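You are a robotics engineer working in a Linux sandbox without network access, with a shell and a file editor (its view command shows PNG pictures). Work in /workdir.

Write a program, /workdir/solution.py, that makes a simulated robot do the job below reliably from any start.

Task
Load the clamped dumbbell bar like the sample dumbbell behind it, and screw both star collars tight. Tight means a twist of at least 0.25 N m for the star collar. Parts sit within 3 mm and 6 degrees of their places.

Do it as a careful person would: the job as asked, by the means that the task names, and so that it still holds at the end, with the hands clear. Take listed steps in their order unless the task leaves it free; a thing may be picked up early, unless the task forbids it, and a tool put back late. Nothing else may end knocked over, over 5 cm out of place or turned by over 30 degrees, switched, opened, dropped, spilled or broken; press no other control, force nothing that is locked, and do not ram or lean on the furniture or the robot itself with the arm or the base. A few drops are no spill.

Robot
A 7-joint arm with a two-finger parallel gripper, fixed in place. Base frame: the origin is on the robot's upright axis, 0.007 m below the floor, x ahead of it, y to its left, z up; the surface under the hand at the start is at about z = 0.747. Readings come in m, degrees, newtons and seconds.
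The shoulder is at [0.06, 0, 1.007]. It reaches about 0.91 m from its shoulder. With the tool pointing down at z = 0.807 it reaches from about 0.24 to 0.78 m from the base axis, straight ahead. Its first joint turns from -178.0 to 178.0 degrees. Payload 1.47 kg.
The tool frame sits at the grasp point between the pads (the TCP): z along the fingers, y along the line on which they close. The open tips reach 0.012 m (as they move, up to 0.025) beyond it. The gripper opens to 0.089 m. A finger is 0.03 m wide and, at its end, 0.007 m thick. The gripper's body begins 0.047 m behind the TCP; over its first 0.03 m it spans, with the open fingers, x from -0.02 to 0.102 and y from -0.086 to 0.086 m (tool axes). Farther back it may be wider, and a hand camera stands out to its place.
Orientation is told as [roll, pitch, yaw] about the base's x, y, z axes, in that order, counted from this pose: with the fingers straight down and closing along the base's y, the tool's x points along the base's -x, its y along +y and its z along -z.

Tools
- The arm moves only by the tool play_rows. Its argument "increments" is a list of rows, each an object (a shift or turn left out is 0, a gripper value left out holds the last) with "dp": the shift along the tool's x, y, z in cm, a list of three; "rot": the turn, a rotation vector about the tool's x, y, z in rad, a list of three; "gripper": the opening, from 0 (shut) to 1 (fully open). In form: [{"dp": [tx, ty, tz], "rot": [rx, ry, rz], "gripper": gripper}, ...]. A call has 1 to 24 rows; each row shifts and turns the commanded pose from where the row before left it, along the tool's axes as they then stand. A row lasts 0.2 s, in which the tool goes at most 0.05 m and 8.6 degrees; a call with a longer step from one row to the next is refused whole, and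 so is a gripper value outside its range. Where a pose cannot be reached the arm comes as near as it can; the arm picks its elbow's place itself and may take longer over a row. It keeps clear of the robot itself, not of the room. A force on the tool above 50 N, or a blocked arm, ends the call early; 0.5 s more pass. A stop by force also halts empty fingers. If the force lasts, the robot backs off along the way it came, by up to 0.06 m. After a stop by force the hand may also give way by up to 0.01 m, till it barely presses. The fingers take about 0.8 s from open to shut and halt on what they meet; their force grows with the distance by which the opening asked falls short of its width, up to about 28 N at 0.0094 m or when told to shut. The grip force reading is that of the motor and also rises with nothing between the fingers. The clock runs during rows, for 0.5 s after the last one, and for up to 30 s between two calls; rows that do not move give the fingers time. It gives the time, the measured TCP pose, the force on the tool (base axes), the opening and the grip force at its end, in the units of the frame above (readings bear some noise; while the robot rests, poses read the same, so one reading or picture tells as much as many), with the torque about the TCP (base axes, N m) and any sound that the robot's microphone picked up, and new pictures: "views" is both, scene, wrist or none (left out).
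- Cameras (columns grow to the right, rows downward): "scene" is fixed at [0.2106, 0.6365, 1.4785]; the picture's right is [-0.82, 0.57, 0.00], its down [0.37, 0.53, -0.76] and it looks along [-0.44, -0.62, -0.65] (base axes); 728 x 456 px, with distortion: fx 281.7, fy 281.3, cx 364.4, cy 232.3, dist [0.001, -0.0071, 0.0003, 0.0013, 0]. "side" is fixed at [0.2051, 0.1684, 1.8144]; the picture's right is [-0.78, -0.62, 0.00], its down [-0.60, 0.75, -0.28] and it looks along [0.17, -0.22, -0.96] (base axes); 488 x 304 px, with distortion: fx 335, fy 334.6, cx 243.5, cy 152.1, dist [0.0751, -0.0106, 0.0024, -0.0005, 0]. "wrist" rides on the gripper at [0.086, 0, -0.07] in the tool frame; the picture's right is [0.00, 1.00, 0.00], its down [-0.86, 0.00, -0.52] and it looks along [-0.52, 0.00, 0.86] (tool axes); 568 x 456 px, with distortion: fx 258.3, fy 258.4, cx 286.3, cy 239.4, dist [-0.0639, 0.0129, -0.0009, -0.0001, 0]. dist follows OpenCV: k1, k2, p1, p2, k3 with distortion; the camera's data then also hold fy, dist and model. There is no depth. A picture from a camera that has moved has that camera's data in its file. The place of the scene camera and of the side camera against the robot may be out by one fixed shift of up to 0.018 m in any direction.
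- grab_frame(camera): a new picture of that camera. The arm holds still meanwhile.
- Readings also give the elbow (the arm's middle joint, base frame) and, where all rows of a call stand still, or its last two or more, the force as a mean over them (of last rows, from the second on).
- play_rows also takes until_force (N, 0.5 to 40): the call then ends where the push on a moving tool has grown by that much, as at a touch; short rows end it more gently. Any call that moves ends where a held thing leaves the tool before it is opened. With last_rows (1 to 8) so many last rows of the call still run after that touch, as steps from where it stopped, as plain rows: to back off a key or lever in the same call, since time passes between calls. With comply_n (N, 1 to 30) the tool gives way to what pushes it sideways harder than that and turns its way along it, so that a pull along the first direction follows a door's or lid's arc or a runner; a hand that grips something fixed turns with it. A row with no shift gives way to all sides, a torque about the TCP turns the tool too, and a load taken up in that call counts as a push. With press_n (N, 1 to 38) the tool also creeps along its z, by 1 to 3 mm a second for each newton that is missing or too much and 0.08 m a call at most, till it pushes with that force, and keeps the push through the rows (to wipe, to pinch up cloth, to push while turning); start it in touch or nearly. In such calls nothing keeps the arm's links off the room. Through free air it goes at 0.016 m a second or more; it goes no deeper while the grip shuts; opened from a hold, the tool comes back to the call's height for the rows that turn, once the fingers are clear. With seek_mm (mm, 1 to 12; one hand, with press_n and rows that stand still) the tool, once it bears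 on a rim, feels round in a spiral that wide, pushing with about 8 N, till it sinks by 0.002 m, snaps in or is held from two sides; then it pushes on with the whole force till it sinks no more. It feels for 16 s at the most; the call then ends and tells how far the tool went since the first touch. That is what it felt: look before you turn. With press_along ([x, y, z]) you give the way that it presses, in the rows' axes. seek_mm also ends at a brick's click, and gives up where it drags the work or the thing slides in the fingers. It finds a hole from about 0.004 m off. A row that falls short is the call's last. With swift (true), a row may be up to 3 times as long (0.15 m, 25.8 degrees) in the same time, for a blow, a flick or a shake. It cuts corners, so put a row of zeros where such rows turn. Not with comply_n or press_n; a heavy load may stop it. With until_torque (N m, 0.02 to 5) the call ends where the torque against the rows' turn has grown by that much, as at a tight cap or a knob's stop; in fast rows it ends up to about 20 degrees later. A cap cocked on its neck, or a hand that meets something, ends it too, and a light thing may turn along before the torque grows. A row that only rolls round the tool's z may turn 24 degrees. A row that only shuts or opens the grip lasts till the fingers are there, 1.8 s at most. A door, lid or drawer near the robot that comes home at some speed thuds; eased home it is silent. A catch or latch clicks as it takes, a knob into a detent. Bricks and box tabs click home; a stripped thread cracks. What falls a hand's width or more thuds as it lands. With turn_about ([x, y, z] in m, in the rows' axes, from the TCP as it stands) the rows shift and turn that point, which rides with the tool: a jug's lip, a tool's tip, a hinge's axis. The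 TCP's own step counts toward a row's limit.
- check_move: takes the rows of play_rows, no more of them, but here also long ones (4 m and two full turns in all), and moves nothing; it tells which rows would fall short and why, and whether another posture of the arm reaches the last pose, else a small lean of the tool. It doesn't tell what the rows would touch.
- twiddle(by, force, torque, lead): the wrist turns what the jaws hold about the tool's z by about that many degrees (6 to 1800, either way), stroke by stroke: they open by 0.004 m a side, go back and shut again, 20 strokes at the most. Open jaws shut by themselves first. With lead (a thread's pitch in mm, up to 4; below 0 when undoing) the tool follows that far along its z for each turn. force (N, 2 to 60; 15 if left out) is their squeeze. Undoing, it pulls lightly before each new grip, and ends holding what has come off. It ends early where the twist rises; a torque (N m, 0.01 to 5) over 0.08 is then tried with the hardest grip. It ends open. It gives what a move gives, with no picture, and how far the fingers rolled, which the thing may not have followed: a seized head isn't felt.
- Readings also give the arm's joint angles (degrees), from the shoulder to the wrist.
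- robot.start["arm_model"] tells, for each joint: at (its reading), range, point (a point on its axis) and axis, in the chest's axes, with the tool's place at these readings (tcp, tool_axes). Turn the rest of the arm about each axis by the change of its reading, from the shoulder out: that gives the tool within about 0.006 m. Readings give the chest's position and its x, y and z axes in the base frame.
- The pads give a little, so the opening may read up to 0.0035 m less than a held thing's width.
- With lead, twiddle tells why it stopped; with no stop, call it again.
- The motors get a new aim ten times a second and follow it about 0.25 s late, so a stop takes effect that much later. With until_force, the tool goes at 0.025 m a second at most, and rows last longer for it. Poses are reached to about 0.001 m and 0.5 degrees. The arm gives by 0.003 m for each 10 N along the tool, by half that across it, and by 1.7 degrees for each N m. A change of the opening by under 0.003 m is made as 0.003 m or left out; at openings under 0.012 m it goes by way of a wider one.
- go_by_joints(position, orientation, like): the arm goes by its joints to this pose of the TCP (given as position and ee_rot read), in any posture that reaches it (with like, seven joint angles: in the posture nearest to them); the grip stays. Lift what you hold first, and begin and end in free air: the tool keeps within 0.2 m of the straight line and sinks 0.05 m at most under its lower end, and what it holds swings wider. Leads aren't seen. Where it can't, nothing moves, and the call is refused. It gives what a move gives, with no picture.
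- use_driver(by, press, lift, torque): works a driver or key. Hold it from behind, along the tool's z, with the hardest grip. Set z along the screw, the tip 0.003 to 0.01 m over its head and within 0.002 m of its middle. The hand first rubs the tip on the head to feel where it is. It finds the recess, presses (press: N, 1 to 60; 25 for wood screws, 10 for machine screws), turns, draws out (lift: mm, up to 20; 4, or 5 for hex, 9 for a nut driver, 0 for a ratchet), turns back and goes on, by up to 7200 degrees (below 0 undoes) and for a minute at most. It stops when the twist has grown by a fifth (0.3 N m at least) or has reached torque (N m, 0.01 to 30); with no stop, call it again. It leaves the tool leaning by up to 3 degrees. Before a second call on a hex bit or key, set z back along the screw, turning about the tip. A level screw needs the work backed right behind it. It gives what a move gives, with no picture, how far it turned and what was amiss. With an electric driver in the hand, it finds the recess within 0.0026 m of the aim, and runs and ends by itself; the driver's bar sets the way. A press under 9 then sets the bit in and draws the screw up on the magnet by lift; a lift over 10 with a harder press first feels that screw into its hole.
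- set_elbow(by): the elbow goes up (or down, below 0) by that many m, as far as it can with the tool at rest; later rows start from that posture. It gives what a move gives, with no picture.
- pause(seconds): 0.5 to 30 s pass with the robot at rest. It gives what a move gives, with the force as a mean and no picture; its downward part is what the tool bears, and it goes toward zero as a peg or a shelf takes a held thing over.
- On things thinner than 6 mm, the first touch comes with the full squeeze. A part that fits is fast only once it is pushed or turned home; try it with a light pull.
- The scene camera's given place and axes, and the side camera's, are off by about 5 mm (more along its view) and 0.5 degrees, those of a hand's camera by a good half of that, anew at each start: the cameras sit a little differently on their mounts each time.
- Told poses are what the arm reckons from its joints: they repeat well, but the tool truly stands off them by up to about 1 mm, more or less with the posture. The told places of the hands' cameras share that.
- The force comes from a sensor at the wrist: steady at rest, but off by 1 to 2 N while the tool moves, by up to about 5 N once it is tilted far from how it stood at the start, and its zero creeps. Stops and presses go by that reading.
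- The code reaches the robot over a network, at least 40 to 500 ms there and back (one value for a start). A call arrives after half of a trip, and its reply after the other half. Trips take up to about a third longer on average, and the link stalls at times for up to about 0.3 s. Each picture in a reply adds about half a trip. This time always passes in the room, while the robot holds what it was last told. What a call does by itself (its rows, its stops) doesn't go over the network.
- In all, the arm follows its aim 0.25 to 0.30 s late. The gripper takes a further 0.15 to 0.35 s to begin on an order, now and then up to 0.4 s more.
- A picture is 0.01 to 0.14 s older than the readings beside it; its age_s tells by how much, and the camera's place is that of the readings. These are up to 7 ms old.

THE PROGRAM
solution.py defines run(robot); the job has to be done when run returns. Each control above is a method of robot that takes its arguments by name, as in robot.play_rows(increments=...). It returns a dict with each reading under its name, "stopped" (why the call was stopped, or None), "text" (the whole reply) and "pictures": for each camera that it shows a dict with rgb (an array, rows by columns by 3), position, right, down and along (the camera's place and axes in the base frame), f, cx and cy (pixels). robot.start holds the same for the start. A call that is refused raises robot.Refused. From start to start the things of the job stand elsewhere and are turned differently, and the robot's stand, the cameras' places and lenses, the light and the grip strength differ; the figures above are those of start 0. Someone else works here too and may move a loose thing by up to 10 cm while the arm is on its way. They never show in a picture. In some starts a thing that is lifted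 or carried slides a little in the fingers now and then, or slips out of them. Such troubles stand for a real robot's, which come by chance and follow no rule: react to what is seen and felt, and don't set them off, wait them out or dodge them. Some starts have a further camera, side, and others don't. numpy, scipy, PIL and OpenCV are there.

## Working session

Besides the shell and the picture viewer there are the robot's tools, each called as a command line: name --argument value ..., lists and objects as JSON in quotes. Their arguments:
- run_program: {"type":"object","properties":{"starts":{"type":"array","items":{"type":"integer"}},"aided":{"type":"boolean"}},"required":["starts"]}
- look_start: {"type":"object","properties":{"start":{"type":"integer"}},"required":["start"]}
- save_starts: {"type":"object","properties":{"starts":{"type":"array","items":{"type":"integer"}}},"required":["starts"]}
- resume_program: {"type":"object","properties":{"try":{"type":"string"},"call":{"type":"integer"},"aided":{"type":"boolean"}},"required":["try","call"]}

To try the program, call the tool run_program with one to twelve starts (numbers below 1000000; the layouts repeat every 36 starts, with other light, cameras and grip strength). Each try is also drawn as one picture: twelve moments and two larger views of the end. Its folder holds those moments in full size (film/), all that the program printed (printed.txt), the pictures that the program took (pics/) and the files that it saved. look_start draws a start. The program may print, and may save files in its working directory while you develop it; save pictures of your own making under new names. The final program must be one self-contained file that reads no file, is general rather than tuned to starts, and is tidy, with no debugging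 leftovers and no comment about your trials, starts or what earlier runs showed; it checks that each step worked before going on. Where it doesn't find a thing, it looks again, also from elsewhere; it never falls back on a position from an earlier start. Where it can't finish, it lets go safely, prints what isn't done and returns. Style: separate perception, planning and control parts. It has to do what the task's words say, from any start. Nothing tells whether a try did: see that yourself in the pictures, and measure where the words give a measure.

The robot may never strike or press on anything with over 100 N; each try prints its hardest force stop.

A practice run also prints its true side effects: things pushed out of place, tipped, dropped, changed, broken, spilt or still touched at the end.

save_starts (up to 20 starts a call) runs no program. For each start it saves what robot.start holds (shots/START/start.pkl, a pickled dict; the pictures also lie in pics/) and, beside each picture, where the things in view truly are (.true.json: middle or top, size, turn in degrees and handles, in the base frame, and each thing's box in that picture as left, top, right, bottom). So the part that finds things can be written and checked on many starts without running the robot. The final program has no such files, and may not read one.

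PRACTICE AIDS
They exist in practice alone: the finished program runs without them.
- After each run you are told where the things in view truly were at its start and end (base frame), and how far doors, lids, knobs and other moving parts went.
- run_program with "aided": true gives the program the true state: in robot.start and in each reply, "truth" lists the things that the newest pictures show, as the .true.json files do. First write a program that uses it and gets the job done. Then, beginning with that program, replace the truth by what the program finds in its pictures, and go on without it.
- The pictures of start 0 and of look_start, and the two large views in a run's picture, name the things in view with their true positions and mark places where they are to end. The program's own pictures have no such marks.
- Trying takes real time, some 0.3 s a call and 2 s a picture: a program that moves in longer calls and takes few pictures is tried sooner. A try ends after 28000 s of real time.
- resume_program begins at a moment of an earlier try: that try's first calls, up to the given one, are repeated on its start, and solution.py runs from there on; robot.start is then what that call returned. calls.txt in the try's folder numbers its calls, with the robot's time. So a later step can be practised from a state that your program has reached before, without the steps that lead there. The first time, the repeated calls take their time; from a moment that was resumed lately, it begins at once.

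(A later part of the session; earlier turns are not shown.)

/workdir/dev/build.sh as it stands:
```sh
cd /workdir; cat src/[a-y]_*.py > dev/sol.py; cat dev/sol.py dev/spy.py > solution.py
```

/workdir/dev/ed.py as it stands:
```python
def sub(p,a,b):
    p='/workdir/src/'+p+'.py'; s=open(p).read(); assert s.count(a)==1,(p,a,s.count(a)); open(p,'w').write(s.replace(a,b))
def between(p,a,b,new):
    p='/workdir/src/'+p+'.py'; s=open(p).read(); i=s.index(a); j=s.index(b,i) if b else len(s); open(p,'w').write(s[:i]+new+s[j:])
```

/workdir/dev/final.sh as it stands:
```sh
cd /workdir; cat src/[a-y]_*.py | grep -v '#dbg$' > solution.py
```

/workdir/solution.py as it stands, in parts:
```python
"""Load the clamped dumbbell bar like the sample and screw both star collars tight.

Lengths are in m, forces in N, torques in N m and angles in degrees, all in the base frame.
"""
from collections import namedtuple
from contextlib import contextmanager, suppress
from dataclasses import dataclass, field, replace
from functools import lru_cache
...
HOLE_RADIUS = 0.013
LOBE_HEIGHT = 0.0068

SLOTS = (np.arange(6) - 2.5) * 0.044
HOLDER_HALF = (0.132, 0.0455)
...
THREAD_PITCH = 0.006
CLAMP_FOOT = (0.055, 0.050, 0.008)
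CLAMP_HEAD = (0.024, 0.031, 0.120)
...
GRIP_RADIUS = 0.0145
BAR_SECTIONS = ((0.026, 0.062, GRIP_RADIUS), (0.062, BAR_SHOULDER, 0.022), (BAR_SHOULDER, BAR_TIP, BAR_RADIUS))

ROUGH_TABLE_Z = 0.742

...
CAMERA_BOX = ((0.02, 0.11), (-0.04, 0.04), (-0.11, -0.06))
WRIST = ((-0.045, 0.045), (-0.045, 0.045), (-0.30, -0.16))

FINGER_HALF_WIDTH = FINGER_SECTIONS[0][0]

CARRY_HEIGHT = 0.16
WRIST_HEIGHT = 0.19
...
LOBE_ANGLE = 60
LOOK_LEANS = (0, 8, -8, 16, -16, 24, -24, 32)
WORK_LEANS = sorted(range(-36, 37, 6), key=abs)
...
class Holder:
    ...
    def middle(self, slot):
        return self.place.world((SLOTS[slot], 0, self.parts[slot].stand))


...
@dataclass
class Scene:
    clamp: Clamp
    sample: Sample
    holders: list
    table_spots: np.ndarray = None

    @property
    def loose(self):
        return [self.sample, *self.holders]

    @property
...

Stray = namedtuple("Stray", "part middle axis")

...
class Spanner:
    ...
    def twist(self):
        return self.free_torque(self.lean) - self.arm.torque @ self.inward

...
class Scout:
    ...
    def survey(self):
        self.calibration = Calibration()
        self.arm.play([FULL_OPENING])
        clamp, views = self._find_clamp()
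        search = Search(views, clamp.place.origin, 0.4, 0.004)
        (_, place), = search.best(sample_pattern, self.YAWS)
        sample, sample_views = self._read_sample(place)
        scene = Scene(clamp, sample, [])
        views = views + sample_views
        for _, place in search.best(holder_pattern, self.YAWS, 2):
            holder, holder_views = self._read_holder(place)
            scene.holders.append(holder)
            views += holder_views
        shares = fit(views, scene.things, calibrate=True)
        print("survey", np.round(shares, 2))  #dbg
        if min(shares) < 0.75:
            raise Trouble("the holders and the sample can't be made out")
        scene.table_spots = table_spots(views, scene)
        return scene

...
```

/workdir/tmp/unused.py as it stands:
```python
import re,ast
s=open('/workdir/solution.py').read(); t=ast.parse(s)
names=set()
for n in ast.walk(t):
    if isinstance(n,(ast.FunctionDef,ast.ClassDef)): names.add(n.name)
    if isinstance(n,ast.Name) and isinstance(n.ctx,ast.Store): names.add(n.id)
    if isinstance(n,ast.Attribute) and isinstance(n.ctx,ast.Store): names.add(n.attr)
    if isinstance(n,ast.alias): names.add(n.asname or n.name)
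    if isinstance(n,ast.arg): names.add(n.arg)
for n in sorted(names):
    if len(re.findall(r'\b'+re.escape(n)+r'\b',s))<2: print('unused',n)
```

View /workdir/tmp/a.png

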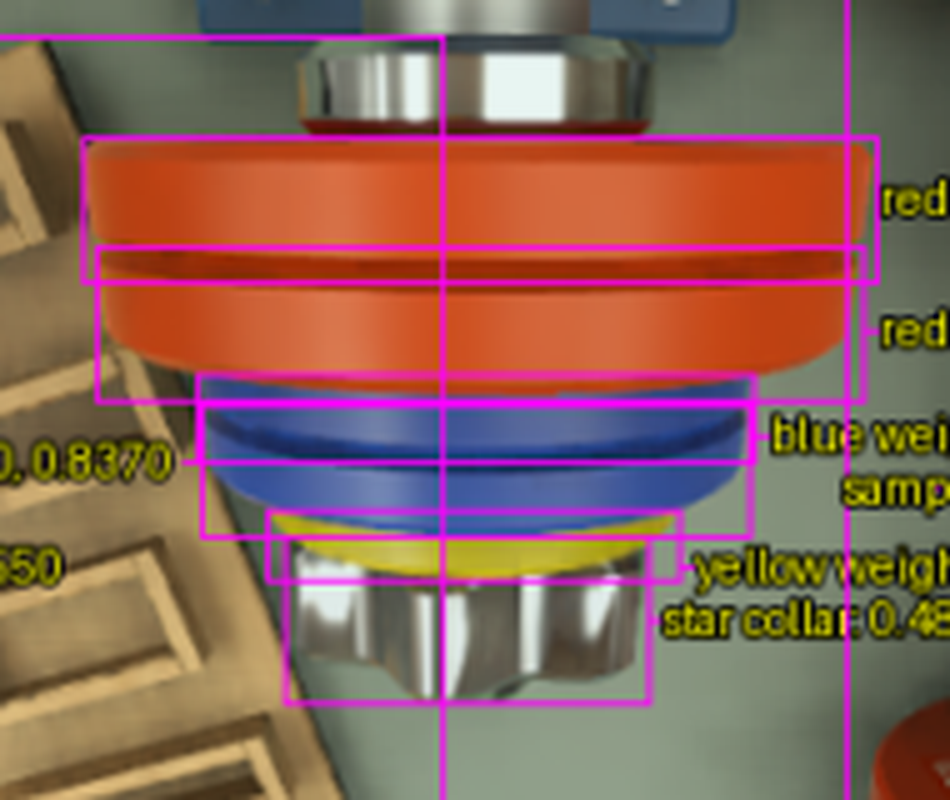

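run_program --starts '[201,202,203,204,205,206,207,208,209,210,211,212]'

```text
start 201: the program ran to its end; ended at 1575 s after 684 calls; force stops 0; side effects: none; picture: runs/039_start201/film.png
truly, at the start (base frame, m): red weight plate middle [0.214, 0.441, 0.797], turned 51.0 degrees; red weight plate middle [0.111, 0.524, 0.797], turned 51.0 degrees; blue weight plate middle [0.282, 0.385, 0.786], turned 51.0 degrees; blue weight plate middle [0.146, 0.496, 0.786], turned 51.0 degrees; yellow weight plate middle [0.248, 0.413, 0.778], turned 51.0 degrees; red weight plate middle [0.435, 0.3, 0.797], turned 72.0 degrees; red weight plate middle [0.56, 0.26, 0.797], turned 72.0 degrees; blue weight plate middle [0.393, 0.314, 0.786], turned 72.0 degrees; blue weight plate middle [0.518, 0.273, 0.786], turned 72.0 degrees; yellow weight plate middle [0.602, 0.246, 0.778], turned 72.0 degrees; star collar middle [0.18, 0.468, 0.777], turned -38.0 degrees; star collar middle [0.477, 0.287, 0.777], turned -16.0 degrees; slotted plate holder middle [0.498, 0.28, 0.754], turned -18.0 degrees
truly, at the end (base frame, m): red weight plate middle [0.344, 0.583, 0.835], turned -125.0 degrees; red weight plate middle [0.335, 0.589, 0.835], turned -125.0 degrees; blue weight plate middle [0.319, 0.6, 0.835], turned 55.0 degrees; blue weight plate middle [0.327, 0.595, 0.835], turned -125.0 degrees; yellow weight plate middle [0.312, 0.605, 0.835], turned 55.0 degrees; red weight plate middle [0.468, 0.497, 0.835], turned -125.0 degrees; red weight plate middle [0.477, 0.491, 0.835], turned -125.0 degrees; blue weight plate middle [0.485, 0.485, 0.835], turned -125.0 degrees; blue weight plate middle [0.493, 0.48, 0.835], turned -125.0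 degrees; yellow weight plate middle [0.5, 0.475, 0.835], turned -125.0 degrees; star collar middle [0.302, 0.612, 0.836], turned 55.0 degrees; star collar middle [0.51, 0.467, 0.836], turned 55.0 degrees; slotted plate holder middle [0.197, 0.455, 0.754], turned -39.0 degrees; sample dumbbell middle [0.528, 0.6, 0.788], turned -58.0 degrees; sample sign middle [0.56, 0.84, 0.822], turned -25.0 degrees; slotted plate holder middle [0.498, 0.28, 0.754], turned -18.0 degrees
  !! call 48 t 82.0 stopped in row 8: the held thing left the tool; the commanded pose is now the measured one {'heard': 'thud'}
Trouble in putting on a red part: the part has slipped out of the fingers.
Both ends are loaded like the sample and both collars are tight.

start 202: the program ran to its end; ended at 1783 s after 686 calls; force stops 0; side effects: none; picture: runs/039_start202/film.png
truly, at the start (base frame, m): red weight plate middle [0.086, 0.6, 0.787], turned 40.0 degrees; red weight plate middle [0.001, 0.701, 0.787], turned 40.0 degrees; blue weight plate middle [0.142, 0.533, 0.776], turned 40.0 degrees; blue weight plate middle [0.029, 0.667, 0.776], turned 40.0 degrees; yellow weight plate middle [0.114, 0.567, 0.768], turned 40.0 degrees; red weight plate middle [0.318, 0.369, 0.787], turned 54.0 degrees; red weight plate middle [0.426, 0.292, 0.787], turned 54.0 degrees; blue weight plate middle [0.283, 0.395, 0.776], turned 54.0 degrees; blue weight plate middle [0.39, 0.317, 0.776], turned 54.0 degrees; yellow weight plate middle [0.461, 0.266, 0.768], turned 54.0 degrees; star collar middle [0.057, 0.634, 0.767], turned -49.0 degrees; star collar middle [0.354, 0.343, 0.767], turned -34.0 degrees; slotted plate holder middle [0.071, 0.617, 0.744], turned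 -50.0 degrees; slotted plate holder middle [0.372, 0.33, 0.744], turned -36.0 degrees
truly, at the end (base frame, m): red weight plate middle [0.264, 0.613, 0.825], turned -126.0 degrees; red weight plate middle [0.255, 0.619, 0.825], turned 54.0 degrees; blue weight plate middle [0.247, 0.625, 0.825], turned 53.0 degrees; blue weight plate middle [0.24, 0.631, 0.825], turned 53.0 degrees; yellow weight plate middle [0.233, 0.636, 0.825], turned 54.0 degrees; red weight plate middle [0.386, 0.524, 0.825], turned 54.0 degrees; red weight plate middle [0.395, 0.517, 0.825], turned 54.0 degrees; blue weight plate middle [0.403, 0.511, 0.825], turned 54.0 degrees; blue weight plate middle [0.41, 0.506, 0.825], turned 54.0 degrees; yellow weight plate middle [0.417, 0.501, 0.825], turned 54.0 degrees; star collar middle [0.223, 0.643, 0.826], turned 54.0 degrees; star collar middle [0.428, 0.494, 0.826], turned 54.0 degrees; sample dumbbell middle [0.523, 0.616, 0.778], turned -54.0 degrees; slotted plate holder middle [0.372, 0.33, 0.744], turned -36.0 degrees; sample sign middle [0.61, 0.79, 0.812], turned -41.0 degrees; slotted plate holder middle [0.071, 0.617, 0.744], turned -50.0 degrees
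  !! call 111 t 258.4 stopped in row 7: the held thing left the tool; the commanded pose is now the measured one {}
Trouble in putting on a blue part: the part has slipped out of the fingers.
  !! call 194 t 466.8 stopped in row 4: the held thing left the tool; the commanded pose is now the measured one {}
Trouble in putting on a collar part: the part has slipped out of the fingers.
Both ends are loaded like the sample and both collars are tight.

start 203: the program ran to its end; ended at 1323 s after 537 calls; force stops 0; side effects: none; picture: runs/039_start203/film.png
truly, at the start (base frame, m): red weight plate middle [0.225, 0.42, 0.795], turned 43.0 degrees; red weight plate middle [0.135, 0.516, 0.795], turned 43.0 degrees; blue weight plate middle [0.285, 0.356, 0.785], turned 43.0 degrees; blue weight plate middle [0.165, 0.484, 0.785], turned 43.0 degrees; yellow weight plate middle [0.255, 0.388, 0.777], turned 43.0 degrees; red weight plate middle [0.398, 0.189, 0.795], turned 53.0 degrees; red weight plate middle [0.504, 0.11, 0.795], turned 53.0 degrees; blue weight plate middle [0.363, 0.215, 0.785], turned 53.0 degrees; blue weight plate middle [0.469, 0.136, 0.785], turned 53.0 degrees; yellow weight plate middle [0.54, 0.084, 0.777], turned 53.0 degrees; star collar middle [0.195, 0.452, 0.776], turned -46.0 degrees; star collar middle [0.434, 0.163, 0.776], turned -35.0 degrees; slotted plate holder middle [0.451, 0.149, 0.753], turned -37.0 degrees
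truly, at the end (base frame, m): red weight plate middle [0.394, 0.406, 0.834], turned -143.0 degrees; red weight plate middle [0.388, 0.414, 0.834], turned -143.0 degrees; blue weight plate middle [0.381, 0.422, 0.834], turned 37.0 degrees; blue weight plate middle [0.376, 0.429, 0.834], turned -143.0 degrees; yellow weight plate middle [0.371, 0.436, 0.834], turned 38.0 degrees; red weight plate middle [0.486, 0.286, 0.834], turned -143.0 degrees; red weight plate middle [0.493, 0.277, 0.834], turned -143.0 degrees; blue weight plate middle [0.504, 0.262, 0.834], turned 37.0 degrees; blue weight plate middle [0.499, 0.269, 0.834], turned -143.0 degrees; yellow weight plate middle [0.51, 0.255, 0.834], turned -142.0 degrees; star collar middle [0.363, 0.446, 0.835], turned -143.0 degrees; star collar middle [0.517, 0.245, 0.835], turned -142.0 degrees; sample dumbbell middle [0.599, 0.35, 0.787], turned -54.0 degrees; slotted plate holder middle [0.451, 0.149, 0.753], turned -37.0 degrees; sample sign middle [0.774, 0.454, 0.821], turned -55.0 degrees; slotted plate holder middle [0.21, 0.436, 0.753], turned -47.0 degrees
Both ends are loaded like the sample and both collars are tight.

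start 204: the program ran to its end; ended at 1961 s after 782 calls; force stops 0; side effects: none; picture: runs/039_start204/film.png
truly, at the start (base frame, m): red weight plate middle [0.206, 0.511, 0.793], turned 34.0 degrees; red weight plate middle [0.132, 0.62, 0.793], turned 34.0 degrees; blue weight plate middle [0.256, 0.438, 0.783], turned 34.0 degrees; blue weight plate middle [0.156, 0.584, 0.783], turned 34.0 degrees; yellow weight plate middle [0.231, 0.475, 0.775], turned 34.0 degrees; red weight plate middle [0.415, 0.325, 0.793], turned 46.0 degrees; red weight plate middle [0.509, 0.233, 0.793], turned 46.0 degrees; blue weight plate middle [0.383, 0.356, 0.783], turned 46.0 degrees; blue weight plate middle [0.478, 0.264, 0.783], turned 46.0 degrees; yellow weight plate middle [0.541, 0.202, 0.775], turned 46.0 degrees; star collar middle [0.181, 0.547, 0.774], turned -55.0 degrees; star collar middle [0.446, 0.294, 0.774], turned -43.0 degrees; slotted plate holder middle [0.194, 0.529, 0.751], turned -56.0 degrees
truly, at the end (base frame, m): red weight plate middle [0.331, 0.552, 0.832], turned -136.0 degrees; red weight plate middle [0.324, 0.56, 0.832], turned -136.0 degrees; blue weight plate middle [0.317, 0.567, 0.832], turned -136.0 degrees; blue weight plate middle [0.31, 0.574, 0.832], turned -136.0 degrees; yellow weight plate middle [0.304, 0.58, 0.832], turned -136.0 degrees; red weight plate middle [0.435, 0.442, 0.832], turned 44.0 degrees; red weight plate middle [0.443, 0.434, 0.832], turned 44.0 degrees; blue weight plate middle [0.45, 0.427, 0.832], turned -136.0 degrees; blue weight plate middle [0.456, 0.421, 0.832], turned 44.0 degrees; yellow weight plate middle [0.462, 0.415, 0.832], turned -136.0 degrees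; star collar middle [0.295, 0.589, 0.833], turned -136.0 degrees; star collar middle [0.471, 0.405, 0.833], turned 44.0 degrees; slotted plate holder middle [0.194, 0.529, 0.751], turned -56.0 degrees; sample dumbbell middle [0.58, 0.533, 0.785], turned -44.0 degrees; sample sign middle [0.626, 0.714, 0.819], turned -41.0 degrees; slotted plate holder middle [0.462, 0.279, 0.751], turned -44.0 degrees
  !! call 166 t 387.3 the held thing left the tool; the commanded pose is now the measured one {'heard': 'thud'}
Trouble in putting on a yellow part: the part has slipped out of the fingers.
  !! call 266 t 639.9 stopped in row 4: the held thing left the tool; the commanded pose is now the measured one {'heard': 'thud'}
Trouble in putting on a collar part: the part has slipped out of the fingers.
  !! call 474 t 1164.5 stopped in row 8: the held thing left the tool; the commanded pose is now the measured one {'heard': 'thud'}
Trouble in putting on a yellow part: the part has slipped out of the fingers.
Both ends are loaded like the sample and both collars are tight.

start 205: the program ran to its end; ended at 1477 s after 585 calls; force stops 0; side effects: none; picture: runs/039_start205/film.png
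truly, at the start (base frame, m): red weight plate middle [0.084, 0.489, 0.802], turned 49.0 degrees; red weight plate middle [-0.016, 0.575, 0.802], turned 49.0 degrees; blue weight plate middle [0.151, 0.432, 0.791], turned 49.0 degrees; blue weight plate middle [0.017, 0.547, 0.791], turned 49.0 degrees; yellow weight plate middle [0.117, 0.461, 0.784], turned 49.0 degrees; red weight plate middle [0.308, 0.383, 0.802], turned 59.0 degrees; red weight plate middle [0.421, 0.315, 0.802], turned 59.0 degrees; blue weight plate middle [0.27, 0.406, 0.791], turned 59.0 degrees; blue weight plate middle [0.383, 0.338, 0.791], turned 59.0 degrees; yellow weight plate middle [0.459, 0.292, 0.784], turned 59.0 degrees; star collar middle [0.051, 0.518, 0.783], turned -40.0 degrees; star collar middle [0.346, 0.36, 0.783], turned -30.0 degrees; slotted plate holder middle [0.067, 0.504, 0.759], turned -41.0 degrees
truly, at the end (base frame, m): red weight plate middle [0.276, 0.576, 0.841], turned -134.0 degrees; red weight plate middle [0.392, 0.462, 0.841], turned -134.0 degrees; blue weight plate middle [0.255, 0.597, 0.841], turned -135.0 degrees; blue weight plate middle [0.406, 0.449, 0.841], turned -134.0 degrees; yellow weight plate middle [0.249, 0.603, 0.841], turned -135.0 degrees; red weight plate middle [0.268, 0.583, 0.841], turned 46.0 degrees; red weight plate middle [0.384, 0.47, 0.841], turned 46.0 degrees; blue weight plate middle [0.261, 0.59, 0.841], turned 46.0 degrees; blue weight plate middle [0.399, 0.455, 0.841], turned 46.0 degrees; yellow weight plate middle [0.411, 0.443, 0.841], turned 45.0 degrees; star collar middle [0.421, 0.434, 0.842], turned 46.0 degrees; star collar middle [0.24, 0.612, 0.842], turned -135.0 degrees; slotted plate holder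 middle [0.067, 0.504, 0.759], turned -41.0 degrees; sample dumbbell middle [0.468, 0.629, 0.794], turned -50.0 degrees; slotted plate holder middle [0.364, 0.349, 0.759], turned -31.0 degrees; sample sign middle [0.589, 0.723, 0.828], turned -44.0 degrees
  !! call 182 t 433.1 stopped in row 8: the held thing left the tool; the commanded pose is now the measured one {}
Trouble in putting on a collar part: the part has slipped out of the fingers.
Both ends are loaded like the sample and both collars are tight.

start 206: the program ran to its end; ended at 1481 s after 619 calls; force stops 0; side effects: none; picture: runs/039_start206/film.png
truly, at the start (base frame, m): red weight plate middle [0.329, 0.451, 0.804], turned 23.0 degrees; red weight plate middle [0.276, 0.572, 0.804], turned 23.0 degrees; blue weight plate middle [0.364, 0.37, 0.793], turned 23.0 degrees; blue weight plate middle [0.294, 0.532, 0.793], turned 23.0 degrees; yellow weight plate middle [0.346, 0.411, 0.785], turned 23.0 degrees; red weight plate middle [0.563, 0.17, 0.804], turned 44.0 degrees; red weight plate middle [0.655, 0.075, 0.804], turned 44.0 degrees; blue weight plate middle [0.533, 0.202, 0.793], turned 44.0 degrees; blue weight plate middle [0.625, 0.107, 0.793], turned 44.0 degrees; yellow weight plate middle [0.686, 0.044, 0.785], turned 44.0 degrees; star collar middle [0.311, 0.491, 0.784], turned -66.0 degrees; star collar middle [0.594, 0.139, 0.784], turned -44.0 degrees; slotted plate holder middle [0.609, 0.123, 0.761], turned -46.0 degrees
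truly, at the end (base frame, m): red weight plate middle [0.471, 0.429, 0.842], turned -144.0 degrees; red weight plate middle [0.464, 0.438, 0.842], turned -144.0 degrees; blue weight plate middle [0.459, 0.446, 0.842], turned -144.0 degrees; blue weight plate middle [0.453, 0.453, 0.842], turned -144.0 degrees; yellow weight plate middle [0.448, 0.46, 0.842], turned -144.0 degrees; red weight plate middle [0.56, 0.307, 0.842], turned -144.0 degrees; red weight plate middle [0.566, 0.298, 0.842], turned -144.0 degrees; blue weight plate middle [0.572, 0.29, 0.842], turned -144.0 degrees; blue weight plate middle [0.577, 0.283, 0.842], turned -144.0 degrees; yellow weight plate middle [0.582, 0.276, 0.842], turned -144.0 degrees; star collar middle [0.44, 0.471, 0.843], turned 36.0 degrees; star collar middle [0.59, 0.265, 0.843], turned 36.0 degrees; slotted plate holder middle [0.32, 0.471, 0.761], turned -67.0 degrees; sample dumbbell middle [0.688, 0.358, 0.795], turned -62.0 degrees; sample sign middle [0.748, 0.617, 0.829], turned -46.0 degrees
Both ends are loaded like the sample and both collars are tight.

start 207: the program ran to its end; ended at 1718 s after 707 calls; force stops 0; side effects: none; picture: runs/039_start207/film.png
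truly, at the start (base frame, m): red weight plate middle [0.384, 0.333, 0.805], turned 28.0 degrees; red weight plate middle [0.322, 0.449, 0.805], turned 28.0 degrees; blue weight plate middle [0.426, 0.255, 0.794], turned 28.0 degrees; blue weight plate middle [0.343, 0.41, 0.794], turned 28.0 degrees; yellow weight plate middle [0.405, 0.294, 0.786], turned 28.0 degrees; red weight plate middle [0.607, 0.097, 0.805], turned 18.0 degrees; red weight plate middle [0.648, -0.029, 0.805], turned 18.0 degrees; blue weight plate middle [0.593, 0.138, 0.794], turned 18.0 degrees; blue weight plate middle [0.634, 0.013, 0.794], turned 18.0 degrees; yellow weight plate middle [0.662, -0.07, 0.786], turned 18.0 degrees; star collar middle [0.363, 0.371, 0.785], turned -61.0 degrees; star collar middle [0.62, 0.055, 0.785], turned -70.0 degrees; slotted plate holder middle [0.627, 0.034, 0.762], turned -72.0 degrees
truly, at the end (base frame, m): red weight plate middle [0.568, 0.375, 0.843], turned 31.0 degrees; red weight plate middle [0.562, 0.384, 0.843], turned -149.0 degrees; blue weight plate middle [0.557, 0.393, 0.843], turned 31.0 degrees; blue weight plate middle [0.552, 0.401, 0.843], turned -149.0 degrees; yellow weight plate middle [0.548, 0.408, 0.843], turned -149.0 degrees; red weight plate middle [0.645, 0.245, 0.843], turned 31.0 degrees; red weight plate middle [0.651, 0.236, 0.843], turned 31.0 degrees; blue weight plate middle [0.656, 0.227, 0.843], turned 31.0 degrees; blue weight plate middle [0.661, 0.22, 0.843], turned 31.0 degrees; yellow weight plate middle [0.665, 0.212, 0.843], turned -149.0 degrees; star collar middle [0.541, 0.419, 0.844], turned -149.0 degrees; star collar middle [0.672, 0.201, 0.844], turned 31.0 degrees; slotted plate holder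 middle [0.371, 0.353, 0.762], turned -61.0 degrees; sample dumbbell middle [0.784, 0.306, 0.796], turned -63.0 degrees; sample sign middle [0.957, 0.411, 0.83], turned -59.0 degrees
  !! call 158 t 352.0 stopped in row 8: the held thing left the tool; the commanded pose is now the measured one {}
Trouble in putting on a yellow part: the part has slipped out of the fingers.
  !! call 228 t 504.9 stopped in row 6: the held thing left the tool; the commanded pose is now the measured one {'heard': 'thud'}
Trouble in putting on a collar part: the part has slipped out of the fingers.
Both ends are loaded like the sample and both collars are tight.

start 208: the program ran to its end; ended at 1373 s after 602 calls; force stops 0; side effects: none; picture: runs/039_start208/film.png
truly, at the start (base frame, m): red weight plate middle [0.269, 0.581, 0.794], turned 24.0 degrees; red weight plate middle [0.216, 0.702, 0.794], turned 24.0 degrees; blue weight plate middle [0.305, 0.501, 0.783], turned 24.0 degrees; blue weight plate middle [0.234, 0.662, 0.783], turned 24.0 degrees; yellow weight plate middle [0.287, 0.541, 0.775], turned 24.0 degrees; red weight plate middle [0.39, 0.386, 0.794], turned 37.0 degrees; red weight plate middle [0.469, 0.28, 0.794], turned 37.0 degrees; blue weight plate middle [0.364, 0.421, 0.783], turned 37.0 degrees; blue weight plate middle [0.442, 0.316, 0.783], turned 37.0 degrees; yellow weight plate middle [0.495, 0.245, 0.775], turned 37.0 degrees; star collar middle [0.252, 0.622, 0.774], turned -66.0 degrees; star collar middle [0.416, 0.351, 0.774], turned -52.0 degrees
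truly, at the end (base frame, m): red weight plate middle [0.429, 0.578, 0.832], turned 36.0 degrees; red weight plate middle [0.423, 0.587, 0.832], turned 36.0 degrees; blue weight plate middle [0.417, 0.595, 0.832], turned 36.0 degrees; blue weight plate middle [0.412, 0.602, 0.832], turned 36.0 degrees; yellow weight plate middle [0.407, 0.609, 0.832], turned 36.0 degrees; red weight plate middle [0.517, 0.456, 0.832], turned 36.0 degrees; red weight plate middle [0.524, 0.447, 0.832], turned 36.0 degrees; blue weight plate middle [0.535, 0.431, 0.832], turned 36.0 degrees; blue weight plate middle [0.53, 0.439, 0.832], turned 36.0 degrees; yellow weight plate middle [0.54, 0.425, 0.832], turned 36.0 degrees; star collar middle [0.399, 0.62, 0.833], turned 36.0 degrees; star collar middle [0.548, 0.414, 0.833], turned 36.0 degrees; slotted plate holder middle [0.429, 0.333, 0.751], turned -53.0 degrees; sample dumbbell middle [0.598, 0.645, 0.785], turned -70.0 degrees; sample sign middle [0.772, 0.694, 0.819], turned -53.0 degrees; slotted plate holder middle [0.261, 0.602, 0.751], turned -66.0 degrees
Both ends are loaded like the sample and both collars are tight.

start 209: the program ran to its end; ended at 1255 s after 540 calls; force stops 0; side effects: none; picture: runs/039_start209/film.png
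truly, at the start (base frame, m): red weight plate middle [0.362, 0.42, 0.803], turned 40.0 degrees; red weight plate middle [0.277, 0.52, 0.803], turned 40.0 degrees; blue weight plate middle [0.419, 0.353, 0.792], turned 40.0 degrees; blue weight plate middle [0.305, 0.487, 0.792], turned 40.0 degrees; yellow weight plate middle [0.391, 0.386, 0.784], turned 40.0 degrees; red weight plate middle [0.542, 0.1, 0.803], turned 31.0 degrees; red weight plate middle [0.61, -0.013, 0.803], turned 31.0 degrees; blue weight plate middle [0.52, 0.138, 0.792], turned 31.0 degrees; blue weight plate middle [0.587, 0.025, 0.792], turned 31.0 degrees; yellow weight plate middle [0.632, -0.051, 0.784], turned 31.0 degrees; star collar middle [0.334, 0.453, 0.784], turned -49.0 degrees; star collar middle [0.565, 0.062, 0.784], turned -58.0 degrees; slotted plate holder middle [0.576, 0.043, 0.76], turned -59.0 degrees
truly, at the end (base frame, m): red weight plate middle [0.516, 0.361, 0.842], turned 31.0 degrees; red weight plate middle [0.511, 0.37, 0.842], turned -149.0 degrees; blue weight plate middle [0.505, 0.378, 0.842], turned 31.0 degrees; blue weight plate middle [0.501, 0.386, 0.842], turned 31.0 degrees; yellow weight plate middle [0.496, 0.393, 0.842], turned 31.0 degrees; red weight plate middle [0.594, 0.231, 0.842], turned 31.0 degrees; red weight plate middle [0.6, 0.222, 0.842], turned -149.0 degrees; blue weight plate middle [0.605, 0.213, 0.842], turned 31.0 degrees; blue weight plate middle [0.61, 0.206, 0.842], turned -149.0 degrees; yellow weight plate middle [0.615, 0.199, 0.842], turned -149.0 degrees; star collar middle [0.49, 0.405, 0.843], turned -149.0 degrees; star collar middle [0.621, 0.187, 0.843], turned 31.0 degrees; slotted plate holder middle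 [0.576, 0.043, 0.76], turned -59.0 degrees; sample dumbbell middle [0.635, 0.428, 0.795], turned -37.0 degrees; sample sign middle [0.827, 0.492, 0.828], turned -57.0 degrees; slotted plate holder middle [0.348, 0.436, 0.76], turned -50.0 degrees
Both ends are loaded like the sample and both collars are tight.

start 210: the program ran to its end; ended at 1780 s after 731 calls; force stops 1, the hardest at 50 N; side effects: none; picture: runs/039_start210/film.png
truly, at the start (base frame, m): red weight plate middle [0.239, 0.524, 0.795], turned 13.0 degrees; red weight plate middle [0.21, 0.653, 0.795], turned 13.0 degrees; blue weight plate middle [0.258, 0.438, 0.784], turned 13.0 degrees; blue weight plate middle [0.219, 0.61, 0.784], turned 13.0 degrees; yellow weight plate middle [0.248, 0.481, 0.776], turned 13.0 degrees; red weight plate middle [0.551, 0.246, 0.795], turned 10.0 degrees; red weight plate middle [0.574, 0.116, 0.795], turned 10.0 degrees; blue weight plate middle [0.543, 0.289, 0.784], turned 10.0 degrees; blue weight plate middle [0.566, 0.159, 0.784], turned 10.0 degrees; yellow weight plate middle [0.581, 0.073, 0.776], turned 10.0 degrees; star collar middle [0.229, 0.567, 0.776], turned -77.0 degrees; star collar middle [0.558, 0.203, 0.776], turned -79.0 degrees; slotted plate holder middle [0.234, 0.546, 0.752], turned -77.0 degrees
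truly, at the end (base frame, m): red weight plate middle [0.419, 0.499, 0.834], turned -142.0 degrees; red weight plate middle [0.412, 0.508, 0.834], turned -142.0 degrees; blue weight plate middle [0.401, 0.523, 0.834], turned -142.0 degrees; blue weight plate middle [0.529, 0.356, 0.834], turned -142.0 degrees; yellow weight plate middle [0.395, 0.53, 0.834], turned 38.0 degrees; red weight plate middle [0.511, 0.38, 0.834], turned 38.0 degrees; red weight plate middle [0.518, 0.371, 0.834], turned 38.0 degrees; blue weight plate middle [0.406, 0.516, 0.834], turned 38.0 degrees; blue weight plate middle [0.524, 0.363, 0.834], turned 38.0 degrees; yellow weight plate middle [0.534, 0.349, 0.834], turned 38.0 degrees; star collar middle [0.387, 0.54, 0.835], turned 38.0 degrees; star collar middle [0.542, 0.339, 0.835], turned 38.0 degrees; slotted plate holder middle [0.233, 0.546, 0.752], turned -77.0 degrees; sample dumbbell middle [0.552, 0.545, 0.787], turned -54.0 degrees; sample sign middle [0.694, 0.654, 0.821], turned -54.0 degrees
  !! call 161 t 360.4 stopped in row 5: the held thing left the tool; the commanded pose is now the measured one {}
Trouble in putting on a yellow part: the part has slipped out of the fingers.
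  !! call 219 t 494.9 stopped in row 8: the held thing left the tool; the commanded pose is now the measured one {'heard': 'thud'}
Trouble in putting on a collar part: the part has slipped out of the fingers.
Both ends are loaded like the sample and both collars are tight.

start 211: the program ran to its end; ended at 1380 s after 540 calls; force stops 0; side effects: none; picture: runs/039_start211/film.png
truly, at the start (base frame, m): red weight plate middle [0.125, 0.519, 0.798], turned 37.0 degrees; red weight plate middle [0.045, 0.625, 0.798], turned 37.0 degrees; blue weight plate middle [0.178, 0.449, 0.787], turned 37.0 degrees; blue weight plate middle [0.072, 0.589, 0.787], turned 37.0 degrees; yellow weight plate middle [0.151, 0.484, 0.779], turned 37.0 degrees; red weight plate middle [0.275, 0.357, 0.798], turned 49.0 degrees; red weight plate middle [0.375, 0.271, 0.798], turned 49.0 degrees; blue weight plate middle [0.242, 0.386, 0.787], turned 49.0 degrees; blue weight plate middle [0.342, 0.299, 0.787], turned 49.0 degrees; yellow weight plate middle [0.408, 0.242, 0.779], turned 49.0 degrees; star collar middle [0.098, 0.554, 0.779], turned -52.0 degrees; star collar middle [0.309, 0.328, 0.779], turned -39.0 degrees; slotted plate holder middle [0.111, 0.537, 0.755], turned -53.0 degrees
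truly, at the end (base frame, m): red weight plate middle [0.269, 0.535, 0.837], turned -133.0 degrees; red weight plate middle [0.261, 0.542, 0.837], turned -133.0 degrees; blue weight plate middle [0.254, 0.549, 0.837], turned -134.0 degrees; blue weight plate middle [0.247, 0.555, 0.837], turned -133.0 degrees; yellow weight plate middle [0.241, 0.561, 0.837], turned -133.0 degrees; red weight plate middle [0.378, 0.431, 0.837], turned 47.0 degrees; red weight plate middle [0.386, 0.423, 0.837], turned 47.0 degrees; blue weight plate middle [0.4, 0.41, 0.837], turned 47.0 degrees; blue weight plate middle [0.394, 0.416, 0.837], turned -133.0 degrees; yellow weight plate middle [0.406, 0.404, 0.837], turned 47.0 degrees; star collar middle [0.231, 0.57, 0.838], turned -133.0 degrees; star collar middle [0.416, 0.395, 0.838], turned 47.0 degrees; slotted plate holder middle [0.325, 0.314, 0.755], turned -41.0 degrees; sample dumbbell middle [0.446, 0.576, 0.79], turned -66.0 degrees; sample sign middle [0.606, 0.683, 0.823], turned -46.0 degrees; slotted plate holder middle [0.111, 0.537, 0.755], turned -53.0 degrees
Both ends are loaded like the sample and both collars are tight.

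start 212: the program ran to its end; ended at 1382 s after 589 calls; force stops 0; side effects: none; picture: runs/039_start212/film.png
truly, at the start (base frame, m): red weight plate middle [0.213, 0.506, 0.798], turned 28.0 degrees; red weight plate middle [0.151, 0.623, 0.798], turned 28.0 degrees; blue weight plate middle [0.254, 0.428, 0.787], turned 28.0 degrees; blue weight plate middle [0.172, 0.584, 0.787], turned 28.0 degrees; yellow weight plate middle [0.233, 0.467, 0.779], turned 28.0 degrees; red weight plate middle [0.36, 0.28, 0.798], turned 56.0 degrees; red weight plate middle [0.469, 0.206, 0.798], turned 56.0 degrees; blue weight plate middle [0.323, 0.305, 0.787], turned 56.0 degrees; blue weight plate middle [0.433, 0.231, 0.787], turned 56.0 degrees; yellow weight plate middle [0.506, 0.182, 0.779], turned 56.0 degrees; star collar middle [0.192, 0.545, 0.778], turned -62.0 degrees; star collar middle [0.396, 0.256, 0.778], turned -32.0 degrees; slotted plate holder middle [0.415, 0.243, 0.755], turned -34.0 degrees
truly, at the end (base frame, m): red weight plate middle [0.316, 0.547, 0.836], turned -127.0 degrees; red weight plate middle [0.307, 0.554, 0.836], turned -127.0 degrees; blue weight plate middle [0.461, 0.439, 0.836], turned -127.0 degrees; blue weight plate middle [0.299, 0.56, 0.836], turned -127.0 degrees; yellow weight plate middle [0.467, 0.434, 0.836], turned 53.0 degrees; red weight plate middle [0.436, 0.457, 0.836], turned 53.0 degrees; red weight plate middle [0.446, 0.45, 0.836], turned -127.0 degrees; blue weight plate middle [0.453, 0.444, 0.836], turned 53.0 degrees; blue weight plate middle [0.292, 0.565, 0.836], turned -127.0 degrees; yellow weight plate middle [0.285, 0.57, 0.836], turned -127.0 degrees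; star collar middle [0.274, 0.578, 0.837], turned -127.0 degrees; star collar middle [0.478, 0.426, 0.837], turned 53.0 degrees; slotted plate holder middle [0.415, 0.243, 0.755], turned -34.0 degrees; sample dumbbell middle [0.51, 0.644, 0.789], turned -30.0 degrees; slotted plate holder middle [0.202, 0.526, 0.755], turned -62.0 degrees; sample sign middle [0.59, 0.778, 0.823], turned -36.0 degrees
Both ends are loaded like the sample and both collars are tight.
```

```bash
cd /workdir && cat dev/h50.py; dev/py dev/h50.py runs/039_start210
```

```text
import sys; from lg import load
for R in sys.argv[1:]:
    L=[x for x in load(R) if x[1]!='state' and 'time_s' in x[3]]
    for i,(c,name,k,r) in enumerate(L):
        if 'passed its limit' in (r.get('stopped') or ''):
            print(R)
            for c,name,k,r in L[i-2:i+2]:
                print('  ',c,len(k.get('increments',[])),k.get('until_force'),k.get('until_torque'),r['position'],r['wrist_force'],r['width'],(r['stopped'] or '')[:70])
runs/039_start210
   331 16 4.2 None [0.3726, 0.5623, 0.8414] [-0.3, -2.1, -2.6] 0.05 stopped in row 13: the force on the tool changed by as much as was ask
   332 3 None None [0.3714, 0.5638, 0.8419] [0.0, 0.1, -3.4] 0.05 
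   333 6 4.2 None [0.3718, 0.5644, 0.842] [0.1, 0.5, -2.0] 0.05 stopped in row 5: the force on the tool passed its limit at 50 N (the 
   334 3 None None [0.3718, 0.5643, 0.8417] [0.2, 0.4, -2.1] 0.05 
```

```bash
cd /workdir && cp -r src tmp/src_039 && cat > tmp/e.py <<'EOF'
from ed import *
sub('a_head','''"""Load the clamped dumbbell bar like the sample and screw both star collars tight.

''','''"""Load the clamped dumbbell bar like the sample and screw both star collars tight.

The wrist camera finds the clamp, the holders and the sample, and reads the sample's plates. Each plate is
slipped onto the bar and pushed home, and each collar is started on its thread and later turned till it stands
the twist. A touch along the bar checks every part's place, and a part that falls is searched for and taken up.

''')
between('a_head','''CARRY_HEIGHT = 0.16''','''LOOK_LEANS =''','''# Least heights over the table, of what is carried and of the wrist.
CARRY_HEIGHT = 0.16
WRIST_HEIGHT = 0.19
# The gap before a touch, and the gap that the fingers need between a plate and the stack.
STAND_OFF = 0.006
FINGER_ROOM = 0.018
# The share of a thing's outline that the pictures must bear out.
GOOD_FIT = 0.6
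YELLOW_TONE = 80
# Twice the twist that is asked for, to allow for the sensor's error.
TIGHT = 0.5
SAMPLE_ROLL = 0.018
STRADDLE_OPENING = 0.033
COLLAR_WIDTH = 0.053
COLLAR_OPENING = 0.064
COLLAR_OFFSET = 0.008
''')
sub('a_head','''LOBE_HEIGHT = 0.0068
''','''LOBE_HEIGHT = 0.0068
LOBE_ANGLE = 60
''')
sub('a_head','''ROUGH_TABLE_Z = 0.742''','''# Only for aiming the camera and judging the reach; the table's true height is fitted to the pictures.
ROUGH_TABLE_Z = 0.742''')
sub('a_head','''(-0.30, -0.16))

FINGER_HALF''','''(-0.30, -0.16))
FINGER_HALF''')
sub('a_head','''CLAMP_FOOT = (''','''# Half length, half width and top.
CLAMP_FOOT = (''')
sub('a_head','''BAR_SECTIONS = (''','''# Start, end and radius, counted from the bar's middle.
BAR_SECTIONS = (''')
sub('c_fit','''class Scene:
''','''class Scene:
    """All that has been found. The bar's two ends are called the sides -1 and 1."""
''')
sub('d_stray','''Stray = namedtuple(''','''# A part that lies outside its holder.
Stray = namedtuple(''')
sub('q_scout','''        if min(shares) < 0.75:
''','''        if min(shares) < 0.75 or not all(any(holder.parts) for holder in scene.holders):
''')
EOF
PYTHONPATH=dev dev/py tmp/e.py; sh dev/build.sh; sh dev/final.sh; awk 'length>120' solution.py; dev/py tmp/unused.py; grep -nE "print\(|open\(|pickle|dbg|truth|checkpoint|\.calls" solution.py; sed -n 1,100p solution.py; tail -12 solution.py; wc -l solution.py; dev/py -c "import sys; sys.path.insert(0,'.'); import solution"
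```

```text
1704:                print(f"Trouble in {name}: {trouble}.")
1957:    print(f"Not done: {'; '.join(job.undone)}." if job.undone else
"""Load the clamped dumbbell bar like the sample and screw both star collars tight.

The wrist camera finds the clamp, the holders and the sample, and reads the sample's plates. Each plate is
slipped onto the bar and pushed home, and each collar is started on its thread and later turned till it stands
the twist. A touch along the bar checks every part's place, and a part that falls is searched for and taken up.

Lengths are in m, forces in N, torques in N m and angles in degrees, all in the base frame.
"""
from collections import namedtuple
from contextlib import contextmanager, suppress
from dataclasses import dataclass, field, replace
from functools import lru_cache
from itertools import groupby, product

import cv2
import numpy as np
from scipy.ndimage import map_coordinates
from scipy.optimize import least_squares
from scipy.spatial import ConvexHull
from scipy.spatial.transform import Rotation

# ======================================================================================
# Shapes of the things and of the hand
# ======================================================================================

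# stand: height of the middle over the table while in the holder.
# reach: distance of the TCP from the middle while the part is held.
Part = namedtuple("Part", "name radius thickness stand weight reach")
RED = Part("red", 0.047, 0.011, 0.0555, 4.9, 0.045)
BLUE = Part("blue", 0.036, 0.009, 0.045, 2.45, 0.042)
YELLOW = Part("yellow", 0.028, 0.008, 0.037, 1.2, 0.0415)
COLLAR = Part("collar", 0.028, 0.018, 0.0367, 1.2, 0.0075)
PLATES = (RED, BLUE, YELLOW)
BEVEL = 0.001
HOLE_RADIUS = 0.013
LOBE_HEIGHT = 0.0068
LOBE_ANGLE = 60

SLOTS = (np.arange(6) - 2.5) * 0.044
HOLDER_HALF = (0.132, 0.0455)
HOLDER_BOARD = 0.008
HOLDER_WALLS = 0.028

BAR_HEIGHT = 0.095
BAR_RADIUS = 0.0125
BAR_SHOULDER = 0.070
BAR_TIP = 0.144
THREAD_START = 0.136
THREAD_PITCH = 0.006
# Half length, half width and top.
CLAMP_FOOT = (0.055, 0.050, 0.008)
CLAMP_HEAD = (0.024, 0.031, 0.120)
CLAMP_NECK = 0.072
CLAMP_BEVEL = 0.002
GRIP_RADIUS = 0.0145
# Start, end and radius, counted from the bar's middle.
BAR_SECTIONS = ((0.026, 0.062, GRIP_RADIUS), (0.062, BAR_SHOULDER, 0.022), (BAR_SHOULDER, BAR_TIP, BAR_RADIUS))

# Only for aiming the camera and judging the reach; the table's true height is fitted to the pictures.
ROUGH_TABLE_Z = 0.742

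CAMERA_IN_TOOL = np.array([0.0855, -0.001, -0.0707])
CAMERA_PITCH = 31.1
RIM_HALO = 0.0007
SIGHT_ABOVE_MIDDLE = 8
FULL_OPENING = 0.0888
# Half width, inner and outer distance from the pad, least and greatest distance from the tip.
FINGER_SECTIONS = ((0.015, 0.0, 0.007, 0.0, 0.038), (0.008, 0.0, 0.014, 0.010, 0.038),
                   (0.018, 0.003, 0.026, 0.038, 0.055), (0.018, 0.003, 0.042, 0.052, 0.085))
PALM = ((-0.02, 0.02), (-0.05, 0.05), (-0.077, -0.047))
HOUSING = ((-0.055, 0.04), (-0.065, 0.065), (-0.16, -0.077))
CAMERA_BOX = ((0.02, 0.11), (-0.04, 0.04), (-0.11, -0.06))
WRIST = ((-0.045, 0.045), (-0.045, 0.045), (-0.30, -0.16))
FINGER_HALF_WIDTH = FINGER_SECTIONS[0][0]

# Least heights over the table, of what is carried and of the wrist.
CARRY_HEIGHT = 0.16
WRIST_HEIGHT = 0.19
# The gap before a touch, and the gap that the fingers need between a plate and the stack.
STAND_OFF = 0.006
FINGER_ROOM = 0.018
# The share of a thing's outline that the pictures must bear out.
GOOD_FIT = 0.6
YELLOW_TONE = 80
# Twice the twist that is asked for, to allow for the sensor's error.
TIGHT = 0.5
SAMPLE_ROLL = 0.018
STRADDLE_OPENING = 0.033
COLLAR_WIDTH = 0.053
COLLAR_OPENING = 0.064
COLLAR_OFFSET = 0.008
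LOOK_LEANS = (0, 8, -8, 16, -16, 24, -24, 32)
WORK_LEANS = sorted(range(-36, 37, 6), key=abs)
ALL_LEANS = sorted(range(-180, 180, 10), key=abs)

X, Y, Z = np.eye(3)
UP = Z
TOOL_AT_ZERO = np.diag([-1.0, 1.0, -1.0])


        if not tight:
            raise Trouble("the collar is not tight yet")
        short = self.touch_stack(side, 5) - self.scene.stack_face(side)
        if abs(short) > 0.003:
            raise Trouble(f"the collar binds {1000 * short:.0f} mm off its place")


def run(robot):
    job = Job(robot)
    job.run()
    print(f"Not done: {'; '.join(job.undone)}." if job.undone else
          "Both ends are loaded like the sample and both collars are tight.")
1958 solution.py
```

```bash
cd /workdir && cat > tmp/e.py <<'EOF'
from ed import *
sub('a_head','# Shapes of the things and of the hand','# Sizes of the things and of the hand, settings and geometry')
sub('a_head','''GOOD_FIT = 0.6
YELLOW_TONE = 80
''','''GOOD_FIT = 0.6
''')
sub('a_head','''TIGHT = 0.5
''','''TIGHT = 0.5

YELLOW_TONE = 80
''')
EOF
PYTHONPATH=dev dev/py tmp/e.py; sh dev/build.sh; sh dev/final.sh; dev/py -c "import sys; sys.path.insert(0,'.'); import solution"; md5sum solution.py; cp solution.py tmp/final_040.py
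```

```text
61bf0d3c4edbda47dc21eccb928d71c6  solution.py
```

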